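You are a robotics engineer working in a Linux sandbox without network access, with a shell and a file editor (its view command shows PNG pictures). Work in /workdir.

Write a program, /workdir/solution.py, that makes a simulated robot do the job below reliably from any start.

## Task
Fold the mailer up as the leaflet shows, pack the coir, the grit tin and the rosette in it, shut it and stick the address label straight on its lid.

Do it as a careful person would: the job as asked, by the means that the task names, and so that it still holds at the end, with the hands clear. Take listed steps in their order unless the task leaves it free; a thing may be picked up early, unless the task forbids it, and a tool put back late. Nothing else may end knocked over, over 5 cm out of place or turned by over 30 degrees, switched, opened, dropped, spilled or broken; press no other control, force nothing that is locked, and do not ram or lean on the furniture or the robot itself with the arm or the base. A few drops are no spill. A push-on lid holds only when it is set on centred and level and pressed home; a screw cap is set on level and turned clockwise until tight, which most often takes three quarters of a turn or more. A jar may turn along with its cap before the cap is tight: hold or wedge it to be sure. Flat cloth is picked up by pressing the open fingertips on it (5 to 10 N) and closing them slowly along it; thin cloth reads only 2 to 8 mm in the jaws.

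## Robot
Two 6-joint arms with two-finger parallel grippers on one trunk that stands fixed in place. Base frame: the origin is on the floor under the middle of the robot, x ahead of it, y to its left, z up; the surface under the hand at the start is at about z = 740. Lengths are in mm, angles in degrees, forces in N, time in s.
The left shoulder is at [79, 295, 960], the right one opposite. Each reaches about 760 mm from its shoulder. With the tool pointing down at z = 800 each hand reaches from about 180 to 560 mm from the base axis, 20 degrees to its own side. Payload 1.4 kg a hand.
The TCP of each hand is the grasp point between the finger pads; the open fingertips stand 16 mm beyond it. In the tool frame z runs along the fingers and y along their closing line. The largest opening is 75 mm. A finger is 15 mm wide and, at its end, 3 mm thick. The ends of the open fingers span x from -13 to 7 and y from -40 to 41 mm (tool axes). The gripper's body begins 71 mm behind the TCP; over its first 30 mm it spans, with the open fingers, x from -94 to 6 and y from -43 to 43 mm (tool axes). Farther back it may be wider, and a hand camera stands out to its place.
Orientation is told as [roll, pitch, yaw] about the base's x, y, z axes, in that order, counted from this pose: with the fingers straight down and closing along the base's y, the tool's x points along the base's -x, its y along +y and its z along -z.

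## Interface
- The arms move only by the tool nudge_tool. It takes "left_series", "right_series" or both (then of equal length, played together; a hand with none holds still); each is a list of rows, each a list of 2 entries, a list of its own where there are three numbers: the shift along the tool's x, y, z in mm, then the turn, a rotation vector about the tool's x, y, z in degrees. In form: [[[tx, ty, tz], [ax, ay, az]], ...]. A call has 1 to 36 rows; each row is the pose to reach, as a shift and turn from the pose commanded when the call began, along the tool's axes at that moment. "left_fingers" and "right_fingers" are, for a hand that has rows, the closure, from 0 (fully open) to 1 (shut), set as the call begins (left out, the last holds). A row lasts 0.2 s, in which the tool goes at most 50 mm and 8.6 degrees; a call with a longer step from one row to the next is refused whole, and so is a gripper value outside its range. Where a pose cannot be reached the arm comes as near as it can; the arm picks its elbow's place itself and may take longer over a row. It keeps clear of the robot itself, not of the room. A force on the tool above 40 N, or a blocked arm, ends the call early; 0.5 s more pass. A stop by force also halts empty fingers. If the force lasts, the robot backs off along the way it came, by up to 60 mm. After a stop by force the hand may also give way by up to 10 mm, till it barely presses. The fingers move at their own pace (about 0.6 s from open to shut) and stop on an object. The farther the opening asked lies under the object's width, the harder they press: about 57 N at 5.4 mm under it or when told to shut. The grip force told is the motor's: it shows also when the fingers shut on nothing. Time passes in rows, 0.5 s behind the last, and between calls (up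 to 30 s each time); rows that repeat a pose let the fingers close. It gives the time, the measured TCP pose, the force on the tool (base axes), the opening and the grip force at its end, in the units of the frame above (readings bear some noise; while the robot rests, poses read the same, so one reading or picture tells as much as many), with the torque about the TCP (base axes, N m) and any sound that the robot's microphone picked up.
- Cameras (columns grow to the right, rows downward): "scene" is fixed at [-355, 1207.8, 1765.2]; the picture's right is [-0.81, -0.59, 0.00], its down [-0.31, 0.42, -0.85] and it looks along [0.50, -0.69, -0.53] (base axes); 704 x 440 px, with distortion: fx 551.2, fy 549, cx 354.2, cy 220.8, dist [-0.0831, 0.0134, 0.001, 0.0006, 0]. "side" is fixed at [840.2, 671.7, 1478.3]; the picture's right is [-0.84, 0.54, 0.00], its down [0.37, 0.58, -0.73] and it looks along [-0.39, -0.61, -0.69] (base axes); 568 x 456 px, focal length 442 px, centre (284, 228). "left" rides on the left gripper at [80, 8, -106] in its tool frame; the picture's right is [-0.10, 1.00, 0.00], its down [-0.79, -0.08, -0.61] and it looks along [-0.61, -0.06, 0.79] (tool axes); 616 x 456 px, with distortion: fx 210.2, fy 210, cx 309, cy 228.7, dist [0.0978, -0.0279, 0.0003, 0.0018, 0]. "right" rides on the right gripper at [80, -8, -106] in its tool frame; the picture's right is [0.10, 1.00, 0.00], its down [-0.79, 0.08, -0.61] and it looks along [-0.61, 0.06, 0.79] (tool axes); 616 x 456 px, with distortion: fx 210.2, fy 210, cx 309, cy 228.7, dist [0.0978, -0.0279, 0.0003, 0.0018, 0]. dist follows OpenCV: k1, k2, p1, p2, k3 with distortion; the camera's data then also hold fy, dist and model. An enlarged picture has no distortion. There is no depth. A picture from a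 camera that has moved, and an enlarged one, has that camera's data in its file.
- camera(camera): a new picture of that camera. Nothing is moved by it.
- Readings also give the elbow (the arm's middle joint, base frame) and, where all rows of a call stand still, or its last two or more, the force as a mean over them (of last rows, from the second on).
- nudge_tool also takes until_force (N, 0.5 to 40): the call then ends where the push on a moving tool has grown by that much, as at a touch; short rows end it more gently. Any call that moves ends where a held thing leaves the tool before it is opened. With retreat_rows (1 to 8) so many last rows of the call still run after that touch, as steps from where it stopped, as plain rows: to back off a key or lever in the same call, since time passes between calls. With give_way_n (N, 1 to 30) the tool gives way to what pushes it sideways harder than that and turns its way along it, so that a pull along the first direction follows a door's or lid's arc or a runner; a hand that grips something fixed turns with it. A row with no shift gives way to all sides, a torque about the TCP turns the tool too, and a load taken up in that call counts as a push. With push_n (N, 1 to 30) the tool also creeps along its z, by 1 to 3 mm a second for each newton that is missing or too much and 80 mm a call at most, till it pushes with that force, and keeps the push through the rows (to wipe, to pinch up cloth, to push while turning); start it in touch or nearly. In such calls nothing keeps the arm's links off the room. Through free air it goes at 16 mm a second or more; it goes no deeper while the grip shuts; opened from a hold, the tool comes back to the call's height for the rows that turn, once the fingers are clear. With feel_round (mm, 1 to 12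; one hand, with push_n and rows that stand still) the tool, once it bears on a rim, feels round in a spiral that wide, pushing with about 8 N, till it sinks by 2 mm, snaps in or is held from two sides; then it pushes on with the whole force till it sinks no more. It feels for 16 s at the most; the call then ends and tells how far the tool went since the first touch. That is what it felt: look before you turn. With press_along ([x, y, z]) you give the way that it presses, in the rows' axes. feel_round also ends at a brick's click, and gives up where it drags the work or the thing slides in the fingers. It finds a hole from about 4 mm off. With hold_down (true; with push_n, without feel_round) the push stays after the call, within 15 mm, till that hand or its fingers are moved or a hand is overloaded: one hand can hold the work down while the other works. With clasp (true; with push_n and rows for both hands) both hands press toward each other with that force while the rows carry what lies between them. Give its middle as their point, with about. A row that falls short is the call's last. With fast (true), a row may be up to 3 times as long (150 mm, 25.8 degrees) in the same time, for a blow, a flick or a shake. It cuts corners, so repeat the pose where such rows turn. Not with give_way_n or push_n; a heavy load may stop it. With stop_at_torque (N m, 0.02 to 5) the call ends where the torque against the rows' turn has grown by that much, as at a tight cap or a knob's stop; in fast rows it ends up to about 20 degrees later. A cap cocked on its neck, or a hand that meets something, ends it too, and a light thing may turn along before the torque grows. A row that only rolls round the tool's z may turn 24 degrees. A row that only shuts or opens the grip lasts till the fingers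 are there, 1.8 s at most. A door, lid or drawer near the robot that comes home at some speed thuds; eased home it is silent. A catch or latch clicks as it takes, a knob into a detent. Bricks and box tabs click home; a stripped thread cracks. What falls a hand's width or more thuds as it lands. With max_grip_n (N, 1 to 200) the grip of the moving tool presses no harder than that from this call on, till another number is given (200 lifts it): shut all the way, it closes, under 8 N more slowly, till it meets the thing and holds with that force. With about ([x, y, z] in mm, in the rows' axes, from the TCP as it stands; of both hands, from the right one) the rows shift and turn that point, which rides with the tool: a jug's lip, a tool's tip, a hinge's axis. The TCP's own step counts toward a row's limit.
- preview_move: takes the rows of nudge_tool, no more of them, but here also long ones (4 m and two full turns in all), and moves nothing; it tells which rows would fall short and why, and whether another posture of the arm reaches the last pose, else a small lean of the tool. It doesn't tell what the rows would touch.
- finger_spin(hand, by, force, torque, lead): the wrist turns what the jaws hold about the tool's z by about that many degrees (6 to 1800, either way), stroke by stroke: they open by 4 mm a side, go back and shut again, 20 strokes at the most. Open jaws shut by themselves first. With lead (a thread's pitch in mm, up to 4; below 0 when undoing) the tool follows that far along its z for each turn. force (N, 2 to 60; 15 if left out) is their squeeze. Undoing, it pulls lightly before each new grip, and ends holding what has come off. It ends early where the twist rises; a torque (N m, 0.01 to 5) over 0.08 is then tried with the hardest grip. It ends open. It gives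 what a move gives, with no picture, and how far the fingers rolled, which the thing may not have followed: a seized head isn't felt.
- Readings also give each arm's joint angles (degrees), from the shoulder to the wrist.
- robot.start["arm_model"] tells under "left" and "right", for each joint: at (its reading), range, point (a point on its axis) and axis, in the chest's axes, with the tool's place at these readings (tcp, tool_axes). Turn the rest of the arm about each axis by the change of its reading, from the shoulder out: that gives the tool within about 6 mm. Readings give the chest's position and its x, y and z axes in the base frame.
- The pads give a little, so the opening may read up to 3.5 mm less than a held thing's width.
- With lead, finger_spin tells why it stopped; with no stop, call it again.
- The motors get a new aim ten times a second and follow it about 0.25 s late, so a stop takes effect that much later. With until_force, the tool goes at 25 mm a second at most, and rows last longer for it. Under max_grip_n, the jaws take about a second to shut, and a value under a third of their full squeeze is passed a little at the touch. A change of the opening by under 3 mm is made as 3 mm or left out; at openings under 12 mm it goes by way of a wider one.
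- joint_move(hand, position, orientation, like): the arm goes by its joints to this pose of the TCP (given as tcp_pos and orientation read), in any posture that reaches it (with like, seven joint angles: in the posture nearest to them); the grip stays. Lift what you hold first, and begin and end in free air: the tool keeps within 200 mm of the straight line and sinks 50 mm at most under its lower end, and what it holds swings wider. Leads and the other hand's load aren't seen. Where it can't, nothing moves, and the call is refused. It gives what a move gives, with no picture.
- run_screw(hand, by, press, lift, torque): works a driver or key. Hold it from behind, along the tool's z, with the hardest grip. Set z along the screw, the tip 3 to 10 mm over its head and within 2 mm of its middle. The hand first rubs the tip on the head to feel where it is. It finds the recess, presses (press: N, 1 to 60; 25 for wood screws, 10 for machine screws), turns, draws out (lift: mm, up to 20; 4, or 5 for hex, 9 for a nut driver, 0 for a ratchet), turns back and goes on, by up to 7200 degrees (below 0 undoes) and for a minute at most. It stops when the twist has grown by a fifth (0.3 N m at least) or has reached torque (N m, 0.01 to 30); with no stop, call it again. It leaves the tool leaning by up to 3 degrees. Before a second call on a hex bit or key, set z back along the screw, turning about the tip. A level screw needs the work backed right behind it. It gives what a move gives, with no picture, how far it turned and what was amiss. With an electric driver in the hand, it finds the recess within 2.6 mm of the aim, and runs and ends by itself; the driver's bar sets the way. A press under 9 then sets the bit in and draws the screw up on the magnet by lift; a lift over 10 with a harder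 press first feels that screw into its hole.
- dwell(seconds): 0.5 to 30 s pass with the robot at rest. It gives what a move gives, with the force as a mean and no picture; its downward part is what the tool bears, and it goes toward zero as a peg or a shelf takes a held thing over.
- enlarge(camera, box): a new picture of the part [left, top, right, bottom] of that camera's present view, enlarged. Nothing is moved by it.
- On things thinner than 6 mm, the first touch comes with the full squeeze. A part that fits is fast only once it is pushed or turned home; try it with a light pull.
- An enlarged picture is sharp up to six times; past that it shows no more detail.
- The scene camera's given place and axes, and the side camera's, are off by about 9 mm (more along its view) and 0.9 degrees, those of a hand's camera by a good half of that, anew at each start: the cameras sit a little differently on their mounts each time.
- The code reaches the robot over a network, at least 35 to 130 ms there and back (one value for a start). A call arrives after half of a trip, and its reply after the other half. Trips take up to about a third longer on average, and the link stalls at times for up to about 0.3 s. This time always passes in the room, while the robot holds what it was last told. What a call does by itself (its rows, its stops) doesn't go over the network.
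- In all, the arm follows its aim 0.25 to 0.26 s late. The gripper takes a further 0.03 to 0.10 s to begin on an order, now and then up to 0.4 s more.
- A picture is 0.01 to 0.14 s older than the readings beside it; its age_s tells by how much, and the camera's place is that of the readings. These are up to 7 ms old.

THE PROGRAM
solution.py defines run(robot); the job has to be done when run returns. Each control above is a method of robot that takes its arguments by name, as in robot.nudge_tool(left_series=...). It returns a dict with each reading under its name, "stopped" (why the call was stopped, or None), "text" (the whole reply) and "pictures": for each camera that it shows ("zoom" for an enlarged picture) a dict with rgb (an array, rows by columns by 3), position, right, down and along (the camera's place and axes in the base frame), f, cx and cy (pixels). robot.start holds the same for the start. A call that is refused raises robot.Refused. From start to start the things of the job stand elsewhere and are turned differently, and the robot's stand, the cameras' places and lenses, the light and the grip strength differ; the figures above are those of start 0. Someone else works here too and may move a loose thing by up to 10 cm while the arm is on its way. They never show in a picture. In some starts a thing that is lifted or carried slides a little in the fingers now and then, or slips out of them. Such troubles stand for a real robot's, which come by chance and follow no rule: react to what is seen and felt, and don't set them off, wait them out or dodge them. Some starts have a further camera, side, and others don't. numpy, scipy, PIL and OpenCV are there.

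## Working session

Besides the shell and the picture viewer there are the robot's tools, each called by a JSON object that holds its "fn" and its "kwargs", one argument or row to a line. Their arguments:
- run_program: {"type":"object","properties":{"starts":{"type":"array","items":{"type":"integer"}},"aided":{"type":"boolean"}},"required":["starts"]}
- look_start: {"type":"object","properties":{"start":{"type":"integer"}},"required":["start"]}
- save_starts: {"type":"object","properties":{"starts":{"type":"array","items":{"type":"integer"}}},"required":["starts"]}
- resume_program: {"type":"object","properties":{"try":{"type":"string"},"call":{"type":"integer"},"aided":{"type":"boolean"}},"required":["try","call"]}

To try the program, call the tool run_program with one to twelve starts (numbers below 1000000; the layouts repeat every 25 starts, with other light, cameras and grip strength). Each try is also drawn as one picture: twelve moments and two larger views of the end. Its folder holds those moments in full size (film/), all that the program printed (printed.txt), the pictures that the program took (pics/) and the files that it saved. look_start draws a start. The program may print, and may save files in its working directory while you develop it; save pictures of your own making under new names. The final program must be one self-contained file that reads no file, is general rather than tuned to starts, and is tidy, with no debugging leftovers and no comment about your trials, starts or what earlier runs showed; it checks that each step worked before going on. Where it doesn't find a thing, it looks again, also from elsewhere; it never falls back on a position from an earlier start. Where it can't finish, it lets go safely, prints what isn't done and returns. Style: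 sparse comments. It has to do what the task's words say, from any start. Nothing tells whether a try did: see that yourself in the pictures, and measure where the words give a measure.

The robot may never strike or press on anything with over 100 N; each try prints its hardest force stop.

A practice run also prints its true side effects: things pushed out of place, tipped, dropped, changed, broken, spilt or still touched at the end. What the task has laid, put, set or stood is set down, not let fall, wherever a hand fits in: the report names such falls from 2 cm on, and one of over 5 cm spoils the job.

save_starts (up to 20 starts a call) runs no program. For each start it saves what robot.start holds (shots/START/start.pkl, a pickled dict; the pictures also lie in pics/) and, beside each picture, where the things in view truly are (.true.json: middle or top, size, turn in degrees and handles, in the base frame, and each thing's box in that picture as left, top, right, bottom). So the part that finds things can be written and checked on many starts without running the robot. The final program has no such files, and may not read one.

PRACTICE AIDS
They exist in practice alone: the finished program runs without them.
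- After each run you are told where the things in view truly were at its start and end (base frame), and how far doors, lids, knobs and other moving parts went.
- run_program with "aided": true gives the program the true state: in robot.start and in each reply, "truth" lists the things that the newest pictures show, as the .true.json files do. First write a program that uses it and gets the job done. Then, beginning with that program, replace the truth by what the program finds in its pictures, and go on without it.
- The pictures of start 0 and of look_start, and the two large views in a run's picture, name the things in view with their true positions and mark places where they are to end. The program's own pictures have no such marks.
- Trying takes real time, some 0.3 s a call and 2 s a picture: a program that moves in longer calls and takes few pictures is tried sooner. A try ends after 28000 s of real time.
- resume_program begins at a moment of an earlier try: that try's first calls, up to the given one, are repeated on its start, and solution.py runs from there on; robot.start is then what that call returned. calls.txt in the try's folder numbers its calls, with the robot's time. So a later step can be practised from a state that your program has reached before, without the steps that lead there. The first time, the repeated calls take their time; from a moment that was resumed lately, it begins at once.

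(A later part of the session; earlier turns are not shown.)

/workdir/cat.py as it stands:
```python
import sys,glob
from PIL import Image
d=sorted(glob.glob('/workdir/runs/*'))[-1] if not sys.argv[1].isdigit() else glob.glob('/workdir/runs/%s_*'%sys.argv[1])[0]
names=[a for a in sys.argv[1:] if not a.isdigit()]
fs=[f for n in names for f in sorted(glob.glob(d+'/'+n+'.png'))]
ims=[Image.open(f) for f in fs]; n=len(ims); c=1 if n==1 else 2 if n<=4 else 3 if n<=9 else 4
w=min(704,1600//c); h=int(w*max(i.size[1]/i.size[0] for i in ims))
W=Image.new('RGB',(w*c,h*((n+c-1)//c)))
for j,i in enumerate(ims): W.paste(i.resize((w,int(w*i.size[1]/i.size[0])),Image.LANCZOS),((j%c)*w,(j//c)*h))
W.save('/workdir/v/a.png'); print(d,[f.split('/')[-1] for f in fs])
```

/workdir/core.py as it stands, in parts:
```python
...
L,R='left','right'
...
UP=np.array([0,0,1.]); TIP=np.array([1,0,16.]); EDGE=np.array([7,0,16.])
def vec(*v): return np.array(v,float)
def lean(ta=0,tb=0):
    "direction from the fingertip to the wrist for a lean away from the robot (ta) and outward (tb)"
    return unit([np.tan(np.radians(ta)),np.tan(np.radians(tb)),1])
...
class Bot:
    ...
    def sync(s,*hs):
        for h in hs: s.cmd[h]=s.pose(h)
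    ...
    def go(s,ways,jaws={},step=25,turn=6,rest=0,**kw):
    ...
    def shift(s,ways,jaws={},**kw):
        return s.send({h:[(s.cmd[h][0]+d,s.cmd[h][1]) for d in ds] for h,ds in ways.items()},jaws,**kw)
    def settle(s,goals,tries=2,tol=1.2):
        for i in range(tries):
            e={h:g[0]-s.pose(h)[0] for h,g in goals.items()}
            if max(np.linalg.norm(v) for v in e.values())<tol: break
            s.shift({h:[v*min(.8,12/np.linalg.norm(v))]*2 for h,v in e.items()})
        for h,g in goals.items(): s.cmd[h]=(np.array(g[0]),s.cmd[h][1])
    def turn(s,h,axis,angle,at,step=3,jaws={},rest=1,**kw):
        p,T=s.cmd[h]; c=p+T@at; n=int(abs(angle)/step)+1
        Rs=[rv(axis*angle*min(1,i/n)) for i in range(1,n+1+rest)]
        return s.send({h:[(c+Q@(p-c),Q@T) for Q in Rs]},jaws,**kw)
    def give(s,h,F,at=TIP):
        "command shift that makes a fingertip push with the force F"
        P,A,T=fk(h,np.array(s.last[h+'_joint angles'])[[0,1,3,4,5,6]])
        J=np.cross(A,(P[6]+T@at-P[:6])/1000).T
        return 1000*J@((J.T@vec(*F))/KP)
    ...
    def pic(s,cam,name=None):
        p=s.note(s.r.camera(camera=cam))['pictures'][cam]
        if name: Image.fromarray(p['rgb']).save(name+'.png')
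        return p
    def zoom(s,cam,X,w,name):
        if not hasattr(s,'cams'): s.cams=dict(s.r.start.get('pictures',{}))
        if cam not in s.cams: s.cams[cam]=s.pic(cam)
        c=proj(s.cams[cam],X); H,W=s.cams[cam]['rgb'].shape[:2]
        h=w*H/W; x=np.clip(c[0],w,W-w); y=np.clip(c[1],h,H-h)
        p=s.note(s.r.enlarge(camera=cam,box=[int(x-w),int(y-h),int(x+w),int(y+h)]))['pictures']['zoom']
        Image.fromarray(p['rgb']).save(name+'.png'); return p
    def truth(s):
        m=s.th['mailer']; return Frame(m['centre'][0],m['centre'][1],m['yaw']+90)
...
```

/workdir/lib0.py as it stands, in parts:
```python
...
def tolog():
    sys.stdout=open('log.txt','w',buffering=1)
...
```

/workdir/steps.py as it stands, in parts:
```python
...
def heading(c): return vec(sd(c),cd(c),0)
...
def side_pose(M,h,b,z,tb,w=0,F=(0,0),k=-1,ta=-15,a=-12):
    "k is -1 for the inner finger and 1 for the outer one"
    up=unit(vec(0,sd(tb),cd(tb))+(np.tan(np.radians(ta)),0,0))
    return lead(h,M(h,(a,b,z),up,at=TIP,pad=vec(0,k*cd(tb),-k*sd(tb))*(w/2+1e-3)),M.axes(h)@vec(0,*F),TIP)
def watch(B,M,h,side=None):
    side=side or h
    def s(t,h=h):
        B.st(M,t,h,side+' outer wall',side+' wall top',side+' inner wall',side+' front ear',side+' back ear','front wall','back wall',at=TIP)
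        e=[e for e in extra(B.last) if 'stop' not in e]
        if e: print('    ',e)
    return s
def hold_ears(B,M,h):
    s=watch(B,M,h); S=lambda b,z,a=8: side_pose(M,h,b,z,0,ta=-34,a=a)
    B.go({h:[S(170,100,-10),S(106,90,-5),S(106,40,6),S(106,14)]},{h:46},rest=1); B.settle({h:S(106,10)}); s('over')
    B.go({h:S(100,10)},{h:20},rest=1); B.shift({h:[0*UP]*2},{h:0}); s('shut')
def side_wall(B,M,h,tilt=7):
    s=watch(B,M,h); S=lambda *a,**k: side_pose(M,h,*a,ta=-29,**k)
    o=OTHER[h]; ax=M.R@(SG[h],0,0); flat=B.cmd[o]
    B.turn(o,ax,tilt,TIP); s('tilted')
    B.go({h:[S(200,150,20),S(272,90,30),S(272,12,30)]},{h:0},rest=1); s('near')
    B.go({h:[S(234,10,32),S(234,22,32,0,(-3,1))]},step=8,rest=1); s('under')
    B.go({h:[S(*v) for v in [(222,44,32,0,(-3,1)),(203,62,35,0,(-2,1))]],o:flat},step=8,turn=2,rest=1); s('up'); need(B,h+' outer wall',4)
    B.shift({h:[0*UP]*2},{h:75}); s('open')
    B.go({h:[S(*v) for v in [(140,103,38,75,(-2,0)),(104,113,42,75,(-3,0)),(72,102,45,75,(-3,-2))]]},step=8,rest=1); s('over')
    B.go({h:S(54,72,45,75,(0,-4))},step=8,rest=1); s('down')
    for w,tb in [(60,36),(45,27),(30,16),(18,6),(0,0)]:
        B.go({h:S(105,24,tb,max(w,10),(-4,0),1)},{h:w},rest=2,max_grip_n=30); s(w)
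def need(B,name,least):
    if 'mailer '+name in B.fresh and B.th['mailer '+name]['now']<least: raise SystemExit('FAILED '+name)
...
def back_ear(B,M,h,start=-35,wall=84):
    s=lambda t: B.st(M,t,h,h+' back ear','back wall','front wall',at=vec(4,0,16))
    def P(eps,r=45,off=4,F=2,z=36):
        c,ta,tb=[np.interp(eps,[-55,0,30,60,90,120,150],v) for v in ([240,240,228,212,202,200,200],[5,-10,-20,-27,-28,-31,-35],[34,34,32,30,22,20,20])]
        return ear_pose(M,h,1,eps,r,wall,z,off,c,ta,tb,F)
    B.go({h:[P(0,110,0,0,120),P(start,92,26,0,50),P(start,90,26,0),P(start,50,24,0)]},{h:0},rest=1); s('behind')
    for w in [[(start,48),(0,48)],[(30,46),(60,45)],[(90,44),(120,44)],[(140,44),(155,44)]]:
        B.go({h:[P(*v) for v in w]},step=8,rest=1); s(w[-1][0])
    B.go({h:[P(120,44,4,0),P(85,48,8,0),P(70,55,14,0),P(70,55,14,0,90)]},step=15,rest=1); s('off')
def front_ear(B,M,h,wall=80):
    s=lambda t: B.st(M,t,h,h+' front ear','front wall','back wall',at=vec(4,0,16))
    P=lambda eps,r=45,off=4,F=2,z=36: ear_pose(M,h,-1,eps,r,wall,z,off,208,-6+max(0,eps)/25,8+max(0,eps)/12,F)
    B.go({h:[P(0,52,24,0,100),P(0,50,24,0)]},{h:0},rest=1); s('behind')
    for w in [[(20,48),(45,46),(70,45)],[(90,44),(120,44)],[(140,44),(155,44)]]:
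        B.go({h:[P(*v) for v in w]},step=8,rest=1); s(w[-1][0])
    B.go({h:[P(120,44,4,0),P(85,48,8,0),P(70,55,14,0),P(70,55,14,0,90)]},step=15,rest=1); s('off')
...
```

```bash
cd /workdir; ./lg; python3 cat.py 's*'
```

```text
eased r [-77.  50.  43.] F [-2. -6. 15.] w2 oF-0 low=? lwt=? liw=? lfe=? lbe=76 fw=92 bw=91 u [ 2 25] M -1 12 1 r-2 t0
eased r [-78.  49.  44.] F [ 7. -2. 13.] w2 oF-1 low=? lwt=? liw=? lfe=? lbe=76 fw=92 bw=91 u [ 1 25] M -1 12 1 r-2 t0
over l [  9. 106.  10.] F [-1.  0. -0.] w46 oF12 low=0 lwt=0 liw=13 lfe=83 lbe=76 fw=92 bw=91 u [-33   0] M 0 0 1 r0 t0
shut l [ 11. 102.  11.] F [-2.  1.  4.] w2 oF12 low=0 lwt=0 liw=13 lfe=89 lbe=90 fw=92 bw=90 u [-34   0] M 0 0 1 r0 t0
R open r [-91.  76.  36.] F [ 2. -0.  4.] w30 oF4 low=0 lwt=0 liw=13 lfe=90 lbe=90 fw=92 bw=90 u [ 4 22] M -3 -1 2 r-1 t0
R up r [-87.  75. 101.] F [-1.  0. -3.] w30 oF4 low=0 lwt=0 liw=13 lfe=91 lbe=91 fw=92 bw=90 u [ 5 21] M -4 -1 2 r-2 t0
[91.8, 90.3]
behind r [-120.  175.   31.] F [-2. -2.  4.] w0 oF4 rfe=1 fw=92 bw=90 u [2 2] M 0 0 2 r0 t0
70 r [-52. 140.  22.] F [-2. -3.  1.] w0 oF4 rfe=-0 fw=? bw=90 u [4 9] M 0 0 2 r0 t0
120 r [-59. 107.  17.] F [-4. -4.  2.] w0 oF3 rfe=-8 fw=? bw=90 u [ 6 12] M -0 3 2 r0 t0
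155 r [-72.  91.  14.] F [ 8. -1. -3.] w0 oF4 rfe=-18 fw=92 bw=90 u [ 6 14] M -4 6 2 r-2 t0
off r [-42. 149.  71.] F [ 0. -0. -3.] w0 oF3 rfe=-6 fw=? bw=90 u [4 9] M 1 2 2 r0 t0
  STOP stopped in row 16 (right hand): the force on the tool passed its limit at 40 N (the readings are from after the stop); t
behind r [ 91. 166.   6.] F [ 3.  1. -0.] w0 oF1 rbe=-27 bw=90 fw=? u [ 4 29] M 1 1 2 r1 t0
0 r [ 56. 151.  33.] F [ 6.  1. -4.] w0 oF1 rbe=-27 bw=? fw=? u [-7 33] M 2 1 1 r1 t0
60 r [ 17. 127.  32.] F [ 4.  1. -4.] w0 oF0 rbe=-27 bw=? fw=? u [-23  26] M 2 1 1 r1 t0
120 r [24. 78. 39.] F [-3. -2.  3.] w0 oF1 rbe=-27 bw=90 fw=? u [-29  17] M 2 1 1 r1 t0
155 r [43. 64. 36.] F [-3. -4.  4.] w0 oF0 rbe=-27 bw=90 fw=? u [-32  16] M 2 1 1 r1 t0
off r [ 17. 134.  87.] F [ 1.  1. -4.] w0 oF1 rbe=-27 bw=? fw=? u [-25  24] M 2 1 1 r1 t0
tilted r [  7. 187.  86.] F [ 1.  1. -4.] w0 oF-3 row=0 rwt=0 riw=6 rfe=-5 rbe=-27 fw=? bw=? u [-26  22] M -1 5 10 r0 t4
near r [-23. 276.  10.] F [-6. -6. 19.] w0 oF-1 row=? rwt=0 riw=6 rfe=? rbe=? fw=92 bw=90 u [-26  25] M -1 4 10 r0 t4
  STOP stopped in row 3 (right hand): the force on the tool passed its limit at 48 N (the readings are from after the stop); th
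under r [-23. 276.  10.] F [-1. -6. 12.] w0 oF-0 row=? rwt=0 riw=6 rfe=? rbe=? fw=92 bw=90 u [-26  25] M -1 4 10 r0 t4
up r [-11. 197.  66.] F [ 0. -0. -5.] w0 oF0 row=0 rwt=0 riw=7 rfe=-5 rbe=? fw=? bw=90 u [-30  30] M -1 3 2 r0 t0
170 360.8 s nudge_tool
/workdir/runs/099_start15 ['s1.png']
```

View /workdir/v/a.png

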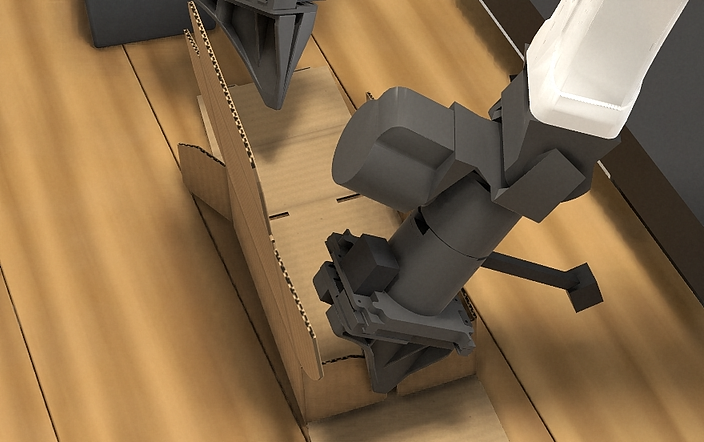

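```bash
cd /workdir; sed -n 140,153p runs/099_start15/calls.txt | tr '\n' ';'; cat > solution.py <<'EOF'
import sys; sys.path.insert(0,'/workdir')
from steps import *
def run(robot):
    tolog(); B=Bot(robot); B.pic('scene'); M=B.truth()
    B.go({R:M(R,(-90,150,130),lean(-10,12),heading(-90))},rest=1); B.settle({R:B.cmd[R]})
    front_ear(B,M,R,91); back_ear(B,M,R,wall=91); B.zoom('scene',M.o+(0,-30,40),100,'s1')
    B.shift({L:[vec(0,y,1) for y in (10,20,30,40,40)]}); B.pic('scene'); M=B.truth()
    side_wall(B,M,R,6); s=watch(B,M,R); B.zoom('scene',M.o+(0,-30,40),100,'s2')
    B.shift({R:[0*UP]*3},{R:0},max_grip_n=200); s('hard')
    B.go({R:side_pose(M,R,100,24,0,ta=-29)},{R:40},rest=2); s('open'); B.zoom('scene',M.o+(0,-30,40),100,'s3')
EOF
```

```text
140 299.1 s nudge_tool;141 299.2 s camera;142 300.5 s nudge_tool;143 301.5 s nudge_tool;144 307.0 s nudge_tool;145 308.0 s nudge_tool;146 309.0 s nudge_tool;147 310.1 s nudge_tool;148 311.3 s nudge_tool;149 312.7 s nudge_tool;150 314.4 s nudge_tool;151 318.2 s nudge_tool;152 321.9 s nudge_tool;153 325.1 s nudge_tool;
```

{"fn": "resume_program", "kwargs": {
  "try": "099_start15",
  "call": 150,
  "aided": true
}}

```text
start 15: the program ran to its end; ended at 379 s after 34 calls; force stops 1, the hardest at 57 N; side effects: parcel right front ear is still touched; parcel left back ear is still touched; parcel right inner is still touched; picture: runs/100_start15/film.png
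truly, at the start (base frame, mm): mailer middle [368.0, 19.0, 741.0], turned -91.0 degrees; coir middle [482.0, 425.0, 760.0], turned -83.0 degrees; mailer inside top [372.0, 19.0, 743.0], turned -91.0 degrees; grit tin middle [398.0, 415.0, 760.0], turned -83.0 degrees; rosette middle [315.0, 407.0, 766.0], turned -83.0 degrees; address label middle [375.0, -320.0, 815.0], turned -100.0 degrees; mailer right front ear middle [269.0, -109.0, 741.0], turned to -0.0 degrees (shut 90.0, open 0.0); mailer front wall middle [269.0, 20.0, 741.0], turned to 0.0 degrees (shut 90.0, open 0.0); mailer right outer wall middle [366.0, -119.0, 741.0], turned to 0.0 degrees (shut 90.0, open 0.0); mailer right wall top middle [365.0, -157.0, 741.0], turned to 0.0 degrees (shut 90.0, open 0.0); mailer right inner wall middle [365.0, -194.0, 741.0], turned to 0.0 degrees (shut 90.0, open 0.0); mailer left front ear middle [272.0, 149.0, 741.0], turned to -0.0 degrees (shut 90.0, open 0.0); mailer right back ear middle [463.0, -111.0, 741.0], turned to 0.0 degrees (shut 90.0, open 0.0); mailer back wall middle [466.0, 18.0, 741.0], turned to -0.0 degrees (shut 90.0, open 0.0); mailer left outer wall middle [369.0, 157.0, 741.0], turned to 0.0 degrees (shut 90.0, open 0.0); goods board middle [398.0, 415.0, 744.0], turned -83.0 degrees
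truly, at the end (base frame, mm): mailer middle [385.0, 102.0, 743.0], turned -88.0 degrees; coir middle [482.0, 425.0, 760.0], turned -83.0 degrees; mailer inside top [389.0, 102.0, 744.0], turned -88.0 degrees; grit tin middle [398.0, 415.0, 760.0], turned -83.0 degrees; rosette middle [315.0, 407.0, 766.0], turned -83.0 degrees; address label middle [375.0, -320.0, 815.0], turned -100.0 degrees; mailer left back ear middle [418.0, 207.0, 775.0], turned to 83.0 degrees (shut 90.0, open 0.0); mailer left outer wall middle [382.0, 240.0, 741.0], turned to 0.7 degrees (shut 90.0, open 0.0); mailer right front ear middle [324.0, 2.0, 788.0], turned to 90.7 degrees (shut 90.0, open 0.0); mailer right inner wall middle [389.0, -32.0, 755.0], turned to 31.1 degrees (shut 90.0, open 0.0); mailer right outer wall middle [389.0, -36.0, 743.0], turned to -2.6 degrees (shut 90.0, open 0.0); mailer left front ear middle [318.0, 204.0, 785.0], turned to 83.3 degrees (shut 90.0, open 0.0); mailer left wall top middle [380.0, 278.0, 742.0], turned to 0.2 degrees (shut 90.0, open 0.0); mailer right back ear middle [459.0, -23.0, 777.0], turned to -13.1 degrees (shut 90.0, open 0.0); mailer right wall top middle [390.0, -67.0, 744.0], turned to 136.2 degrees (shut 90.0, open 0.0); mailer left inner wall middle [380.0, 314.0, 749.0], turned to 13.2 degrees (shut 90.0, open 0.0)
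truly, parts that move: mailer right front ear turns from 90 (shut) to 0 (open) degrees: -0 at the start, -0 to 128.4 on the way, 90.7 at the end; mailer front wall turns from 90 (shut) to 0 (open) degrees: 0 at the start, 0 to 92.2 on the way, 83.4 at the end; mailer right outer wall turns from 90 (shut) to 0 (open) degrees: 0 at the start, -2.6 to 7.3 on the way, -2.6 at the end; mailer right wall top turns from 90 (shut) to 0 (open) degrees: 0 at the start, 0 to 149.7 on the way, 136.2 at the end; mailer right inner wall turns from 90 (shut) to 0 (open) degrees: 0 at the start, 0 to 41.2 on the way, 31.1 at the end; mailer left front ear turns from 90 (shut) to 0 (open) degrees: -0 at the start, -0 to 93.2 on the way, 83.3 at the end; mailer right back ear turns from 90 (shut) to 0 (open) degrees: 0 at the start, -27.1 to 0 on the way, -13.1 at the end; mailer back wall turns from 90 (shut) to 0 (open) degrees: -0 at the start, -0 to 91.4 on the way, 89.7 at the end
```

```bash
cd /workdir; ./lg; python3 cat.py 's*'
```

```text
behind r [-91. 155.  39.] F [ 1. -1.  4.] w0 oF4 rfe=1 fw=? bw=90 u [-5  7] M 0 0 2 r0 t0
70 r [-23. 123.  36.] F [-4. -5.  2.] w0 oF4 rfe=46 fw=? bw=? u [-3 12] M 6 3 2 r3 t0
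120 r [-31.  88.  36.] F [-4. -5.  1.] w0 oF2 rfe=93 fw=92 bw=? u [ 0 16] M 2 5 2 r0 t0
155 r [-41.  66.  37.] F [ 3. -4.  1.] w0 oF4 rfe=128 fw=92 bw=90 u [-1 20] M -1 7 1 r-1 t0
off r [-16. 132.  89.] F [-0.  0. -4.] w0 oF3 rfe=65 fw=? bw=? u [-2 14] M -1 7 1 r-1 t0
behind r [107. 130.  33.] F [ 9.  2. -4.] w0 oF3 rbe=-27 bw=90 fw=92 u [ 1 34] M -1 6 2 r-1 t0
0 r [ 56. 149.  33.] F [ 6. -0. -4.] w0 oF3 rbe=-8 bw=? fw=? u [-7 34] M -1 6 1 r-1 t0
60 r [ 19. 125.  35.] F [ 4.  1. -4.] w0 oF4 rbe=-8 bw=? fw=? u [-22  27] M -1 6 1 r-1 t0
120 r [24. 77. 43.] F [-4. -4.  3.] w0 oF3 rbe=-8 bw=90 fw=? u [-29  18] M -1 6 1 r-1 t0
155 r [42. 64. 38.] F [-3. -2.  2.] w0 oF3 rbe=-8 bw=90 fw=? u [-32  17] M -1 6 1 r-1 t0
off r [ 16. 133.  90.] F [ 1. -1. -4.] w0 oF2 rbe=-8 bw=? fw=? u [-25  25] M -0 5 1 r-1 t0
tilted r [  3. 176.  89.] F [ 1.  1. -4.] w0 oF-2 row=0 rwt=0 riw=6 rfe=65 rbe=-8 fw=? bw=? u [-26  23] M -1 1 11 r0 t5
near r [-16. 275.  12.] F [1. 1. 3.] w0 oF-1 row=? rwt=0 riw=6 rfe=? rbe=? fw=92 bw=90 u [-28  25] M -1 1 11 r0 t5
  STOP stopped in row 6 (right hand): the force on the tool passed its limit at 57 N (the readings are from after the stop); th
under r [-20. 254.  11.] F [-0. -1.  3.] w0 oF0 row=? rwt=0 riw=6 rfe=? rbe=? fw=92 bw=90 u [-27  27] M -1 1 11 r0 t5
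up r [-14. 206.  59.] F [-1. -2. -5.] w0 oF1 row=4 rwt=19 riw=27 rfe=? rbe=? fw=90 bw=90 u [-29  28] M 2 6 3 r0 t1
open r [-14. 206.  59.] F [ 1. -1. -4.] w75 oF1 row=7 rwt=35 riw=41 rfe=? rbe=? fw=89 bw=90 u [-29  28] M 2 6 3 r0 t1
over r [-18. 104.  67.] F [-1. -5.  5.] w75 oF1 row=0 rwt=101 riw=37 rfe=72 rbe=-13 fw=? bw=? u [-29  36] M -1 8 2 r-2 t0
down r [-10.  82.  48.] F [-6. -8. 15.] w74 oF2 row=0 rwt=150 riw=31 rfe=108 rbe=-13 fw=? bw=? u [-30  40] M -1 9 2 r-1 t0
60 r [-14.  72.  45.] F [ 0.  0. -4.] w60 oF2 row=0 rwt=150 riw=31 rfe=108 rbe=-13 fw=86 bw=? u [-29  31] M -1 6 2 r-1 t0
45 r [-12.  73.  40.] F [-3. -4.  2.] w46 oF2 row=0 rwt=149 riw=31 rfe=107 rbe=-13 fw=85 bw=? u [-30  24] M -1 5 2 r-1 t0
30 r [-10.  74.  34.] F [-3. -4.  3.] w30 oF1 row=0 rwt=145 riw=35 rfe=105 rbe=-13 fw=83 bw=? u [-30  15] M -1 4 2 r-1 t0
18 r [-9. 77. 30.] F [-2. -2.  3.] w17 oF1 row=0 rwt=140 riw=30 rfe=92 rbe=-13 fw=? bw=? u [-30   7] M -0 2 2 r0 t0
0 r [-9. 81. 27.] F [-3. -5.  2.] w1 oF1 row=0 rwt=138 riw=29 rfe=94 rbe=-13 fw=? bw=? u [-30   1] M -0 1 2 r0 t0
hard r [-9. 81. 27.] F [-3. -5.  3.] w1 oF1 row=0 rwt=138 riw=29 rfe=94 rbe=-13 fw=? bw=? u [-30   1] M -0 1 2 r0 t0
open r [-3. 80. 28.] F [ 3.  9. -1.] w40 oF2 row=-3 rwt=136 riw=31 rfe=91 rbe=-13 fw=? bw=? u [-32   4] M 2 -12 3 r3 t1
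184 379.2 s enlarge
/workdir/runs/100_start15 ['s1.png', 's2.png', 's3.png']
```

View /workdir/v/a.png

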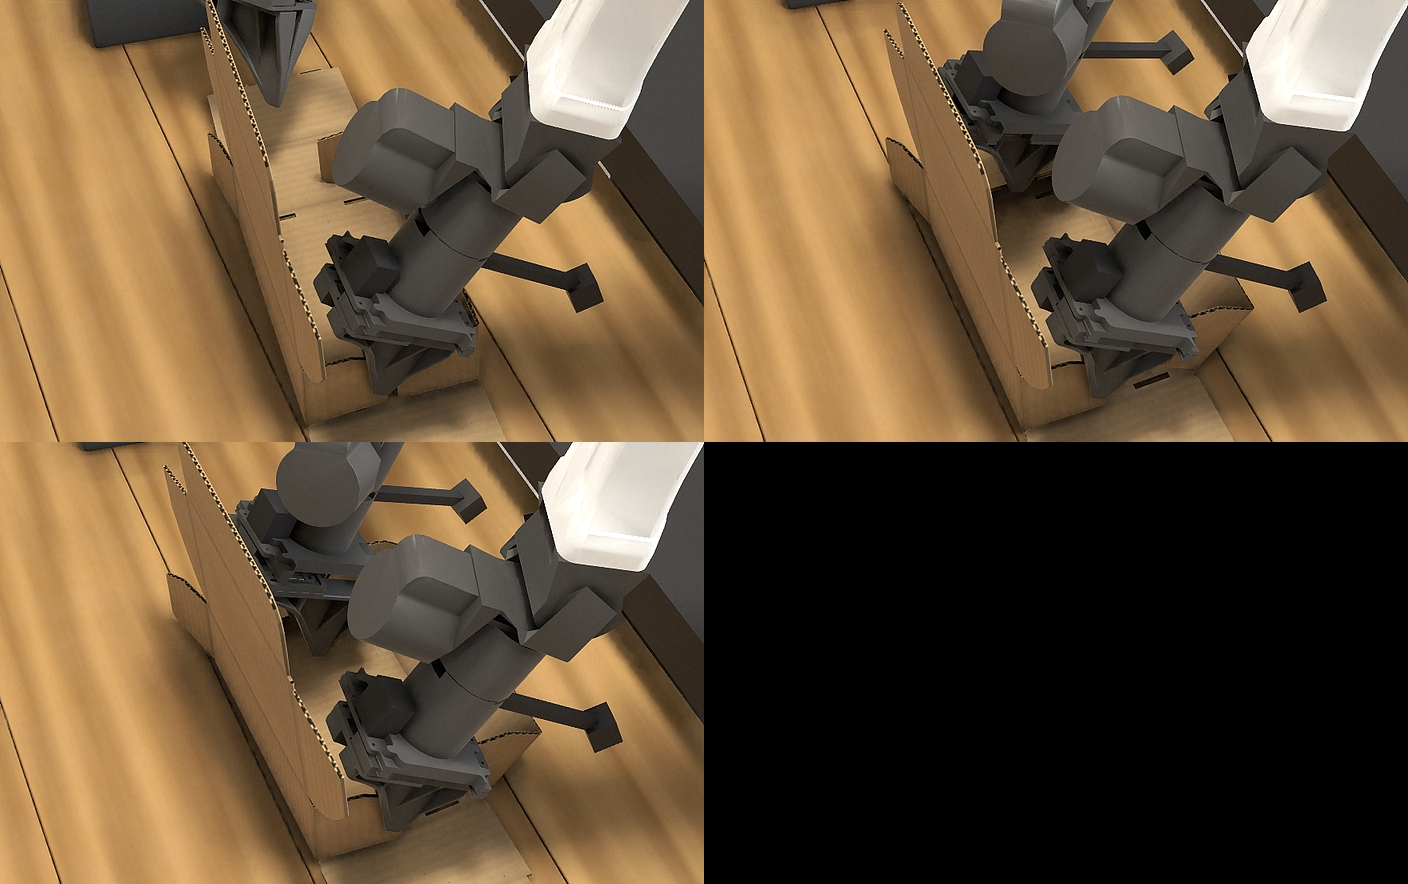

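```bash
cd /workdir; python3 - <<'EOF'
s=open('/workdir/steps.py').read()
s=s.replace("for w in [[(start,48),(0,48)],[(30,46),(60,45)],[(90,44),(120,44)],[(140,44),(155,44)]]:","for w in [[(start,36),(0,34)],[(30,34),(60,35)],[(90,36),(120,38)],[(140,40),(160,42)]]:")
s=s.replace("P(start,50,24,0)]","P(start,40,24,0)]")
s=s.replace("for w in [[(20,48),(45,46),(70,45)],[(90,44),(120,44)],[(140,44),(155,44)]]:","for w in [[(20,42),(45,42),(70,42)],[(90,42),(120,42)],[(140,44),(165,44)]]:")
s=s.replace("S(272,12,30)]","S(275,22,30)]").replace("[S(234,10,32),S(234,22,32,0,(-3,1))]","[S(230,22,32),S(228,34,32,0,(-3,1))]").replace("[(222,44,32,0,(-3,1)),(203,62,35,0,(-2,1))]","[(218,48,32,0,(-3,1)),(200,66,35,0,(-2,1))]")
open('/workdir/steps.py','w').write(s)
EOF
cat > solution.py <<'EOF'
import sys; sys.path.insert(0,'/workdir')
from steps import *
def run(robot):
    tolog(); B=Bot(robot); B.pic('scene'); M=B.truth()
    s=watch(B,M,L)
    g=B.give(R,UP*26); B.shift({R:[g/2,g,g]}); s('eased',R)
    for i in range(4):
        B.turn(R,M.R@(0,1,0),-2.5,TIP+(0,0,35)); s('eased',R)
        if B.th['mailer front wall']['now']<89.5: break
    M=B.truth(); s=watch(B,M,L)
    hold_ears(B,M,L)
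    B.shift({R:[UP*z for z in (0,0,0)]},{R:30}); s('R open',R)
    B.shift({R:[UP*z for z in (15,30,50,70,70)]}); s('R up',R); B.sync(R); M=B.truth()
    B.go({R:M(R,(-90,150,130),lean(-10,12),heading(-90))},rest=1); B.settle({R:B.cmd[R]})
    front_ear(B,M,R,91); need(B,'right front ear',70); M=B.truth(); back_ear(B,M,R,wall=91); need(B,'right back ear',70)
    B.shift({L:[vec(0,y,1) for y in (10,20,30,40,40)]}); B.pic('scene'); M=B.truth()
    side_wall(B,M,R,9); s=watch(B,M,R); B.zoom('scene',M.o+(0,-30,40),100,'s2')
EOF
```

```text
(no output)
```

{"fn": "resume_program", "kwargs": {
  "try": "100_start15",
  "call": 140,
  "aided": true
}}

```text
start 15: the program crashed; ended at 335 s after 18 calls; force stops 0; side effects: parcel left front ear is still touched; parcel left back ear is still touched; picture: runs/101_start15/film.png
truly, at the start (base frame, mm): mailer middle [368.0, 19.0, 741.0], turned -91.0 degrees; coir middle [482.0, 425.0, 760.0], turned -83.0 degrees; mailer inside top [372.0, 19.0, 743.0], turned -91.0 degrees; grit tin middle [398.0, 415.0, 760.0], turned -83.0 degrees; rosette middle [315.0, 407.0, 766.0], turned -83.0 degrees; address label middle [375.0, -320.0, 815.0], turned -100.0 degrees; mailer right front ear middle [269.0, -109.0, 741.0], turned to -0.0 degrees (shut 90.0, open 0.0); mailer front wall middle [269.0, 20.0, 741.0], turned to 0.0 degrees (shut 90.0, open 0.0); mailer right outer wall middle [366.0, -119.0, 741.0], turned to 0.0 degrees (shut 90.0, open 0.0); mailer right wall top middle [365.0, -157.0, 741.0], turned to 0.0 degrees (shut 90.0, open 0.0); mailer right inner wall middle [365.0, -194.0, 741.0], turned to 0.0 degrees (shut 90.0, open 0.0); mailer left front ear middle [272.0, 149.0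, 741.0], turned to -0.0 degrees (shut 90.0, open 0.0); mailer right back ear middle [463.0, -111.0, 741.0], turned to 0.0 degrees (shut 90.0, open 0.0); mailer back wall middle [466.0, 18.0, 741.0], turned to -0.0 degrees (shut 90.0, open 0.0); mailer left outer wall middle [369.0, 157.0, 741.0], turned to 0.0 degrees (shut 90.0, open 0.0); goods board middle [398.0, 415.0, 744.0], turned -83.0 degrees
truly, at the end (base frame, mm): mailer middle [374.0, 84.0, 741.0], turned -95.0 degrees; coir middle [482.0, 425.0, 760.0], turned -83.0 degrees; mailer inside top [378.0, 84.0, 743.0], turned -95.0 degrees; grit tin middle [398.0, 415.0, 760.0], turned -83.0 degrees; rosette middle [315.0, 407.0, 766.0], turned -83.0 degrees; address label middle [375.0, -320.0, 815.0], turned -100.0 degrees; mailer left back ear middle [417.0, 179.0, 775.0], turned to 92.7 degrees (shut 90.0, open 0.0); mailer left front ear middle [346.0, 185.0, 775.0], turned to 93.1 degrees (shut 90.0, open 0.0); mailer left outer wall middle [385.0, 222.0, 742.0], turned to 0.2 degrees (shut 90.0, open 0.0); mailer right front ear middle [327.0, -23.0, 775.0], turned to 67.4 degrees (shut 90.0, open 0.0); mailer left wall top middle [389.0, 259.0, 742.0], turned to 0.2 degrees (shut 90.0, open 0.0); mailer right lid wing middle [430.0, -39.0, 874.0], turned to 0.9 degrees (shut 90.0, open 0.0); mailer right outer wall middle [362.0, -53.0, 742.0], turned to 0.3 degrees (shut 90.0, open 0.0); mailer right wall top middle [359.0, -91.0, 742.0], turned to 0.2 degrees (shut 90.0, open 0.0); mailer right back ear middle [440.0, -47.0, 775.0], turned to -27.1 degrees (shut 90.0, open 0.0); mailer right inner wall middle [356.0, -128.0, 746.0], turned to 6.4 degrees (shut 90.0, open 0.0)
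truly, parts that move: mailer right front ear turns from 90 (shut) to 0 (open) degrees: -0 at the start, -0 to 133.4 on the way, 67.4 at the end; mailer front wall turns from 90 (shut) to 0 (open) degrees: 0 at the start, 0 to 92.2 on the way, 89.2 at the end; mailer right outer wall turns from 90 (shut) to 0 (open) degrees: 0 at the start, 0 to 0.7 on the way, 0.3 at the end; mailer right wall top turns from 90 (shut) to 0 (open) degrees: 0 at the start, 0 to 0.3 on the way, 0.2 at the end; mailer right inner wall turns from 90 (shut) to 0 (open) degrees: 0 at the start, 0 to 6.4 on the way, 6.4 at the end; mailer left front ear turns from 90 (shut) to 0 (open) degrees: -0 at the start, -0 to 93.5 on the way, 93.1 at the end; mailer right back ear turns from 90 (shut) to 0 (open) degrees: 0 at the start, -27.1 to 0 on the way, -27.1 at the end; mailer back wall turns from 90 (shut) to 0 (open) degrees: -0 at the start, -0 to 91.4 on the way, 90 at the end
FAILED right front ear
```

```bash
cd /workdir; ./lg; tail -9 runs/101_start15/calls.txt | tr '\n' ';'
```

```text
eased r [-77.  48.  43.] F [-1. -6. 13.] w2 oF-0 low=? lwt=? liw=? lfe=? lbe=76 fw=92 bw=91 u [ 2 25] M -0 13 1 r-2 t0
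eased r [-80.  47.  44.] F [ 6.  2. 12.] w2 oF-1 low=? lwt=? liw=? lfe=? lbe=76 fw=92 bw=90 u [ 0 25] M -3 15 2 r-1 t0
eased r [-82.  47.  44.] F [6. 3. 8.] w2 oF0 low=? lwt=? liw=? lfe=? lbe=76 fw=89 bw=90 u [-2 25] M -4 15 2 r-1 t0
over l [  8. 107.  11.] F [-4.  1.  2.] w46 oF7 low=0 lwt=0 liw=13 lfe=83 lbe=76 fw=89 bw=90 u [-34   0] M 0 0 1 r0 t0
shut l [ 11. 102.  11.] F [-3.  3.  2.] w2 oF8 low=0 lwt=0 liw=13 lfe=90 lbe=90 fw=89 bw=90 u [-34   0] M 0 0 1 r0 t0
R open r [-91.  77.  38.] F [ 1. -1.  3.] w30 oF2 low=0 lwt=0 liw=13 lfe=90 lbe=90 fw=89 bw=90 u [ 2 22] M -2 -1 2 r-1 t0
R up r [-87.  75. 103.] F [ 0.  1. -4.] w30 oF3 low=0 lwt=0 liw=13 lfe=90 lbe=90 fw=89 bw=90 u [ 2 21] M -3 -1 2 r-1 t0
behind r [-90. 153.  37.] F [ 0. -2.  4.] w0 oF2 rfe=1 fw=? bw=90 u [-5  8] M 0 0 2 r0 t0
70 r [-24. 120.  38.] F [-4. -3.  2.] w0 oF3 rfe=54 fw=? bw=? u [-3 12] M 3 2 2 r1 t0
120 r [-31.  86.  36.] F [-5. -5.  2.] w0 oF2 rfe=94 fw=? bw=90 u [ 0 16] M -1 5 2 r-2 t0
165 r [-45.  62.  38.] F [ 6. -4.  1.] w0 oF3 rfe=133 fw=89 bw=90 u [-1 21] M -2 7 2 r-2 t0
off r [-16. 132.  89.] F [-0.  1. -5.] w0 oF2 rfe=67 fw=? bw=? u [-2 14] M -1 6 1 r-2 t0
158 334.5 s nudge_tool
150 314.6 s nudge_tool;151 318.4 s nudge_tool;152 319.5 s nudge_tool;153 320.5 s nudge_tool;154 324.2 s nudge_tool;155 327.4 s nudge_tool;156 329.4 s nudge_tool;157 331.3 s nudge_tool;158 334.5 s nudge_tool;
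```

```bash
cd /workdir; ls shots/3 shots/3/pics; python3 - <<'EOF'
from PIL import Image
import glob
W=Image.new('RGB',(1848,1368))
for j,n in enumerate((3,8,12)):
    for i,c in enumerate(('scene','left','right')):
        f=glob.glob(f'shots/{n}/pics/*{c}.png')[0]; im=Image.open(f); im=im.resize((616,int(616*im.size[1]/im.size[0])))
        W.paste(im,(i*616,j*456))
W.save('v/a.png')
EOF
```

```text
shots/3:
pics
start.pkl

shots/3/pics:
000_left.json
000_left.png
000_left.true.json
000_right.json
000_right.png
000_right.true.json
000_scene.json
000_scene.png
000_scene.true.json
000_side.json
000_side.png
000_side.true.json
```

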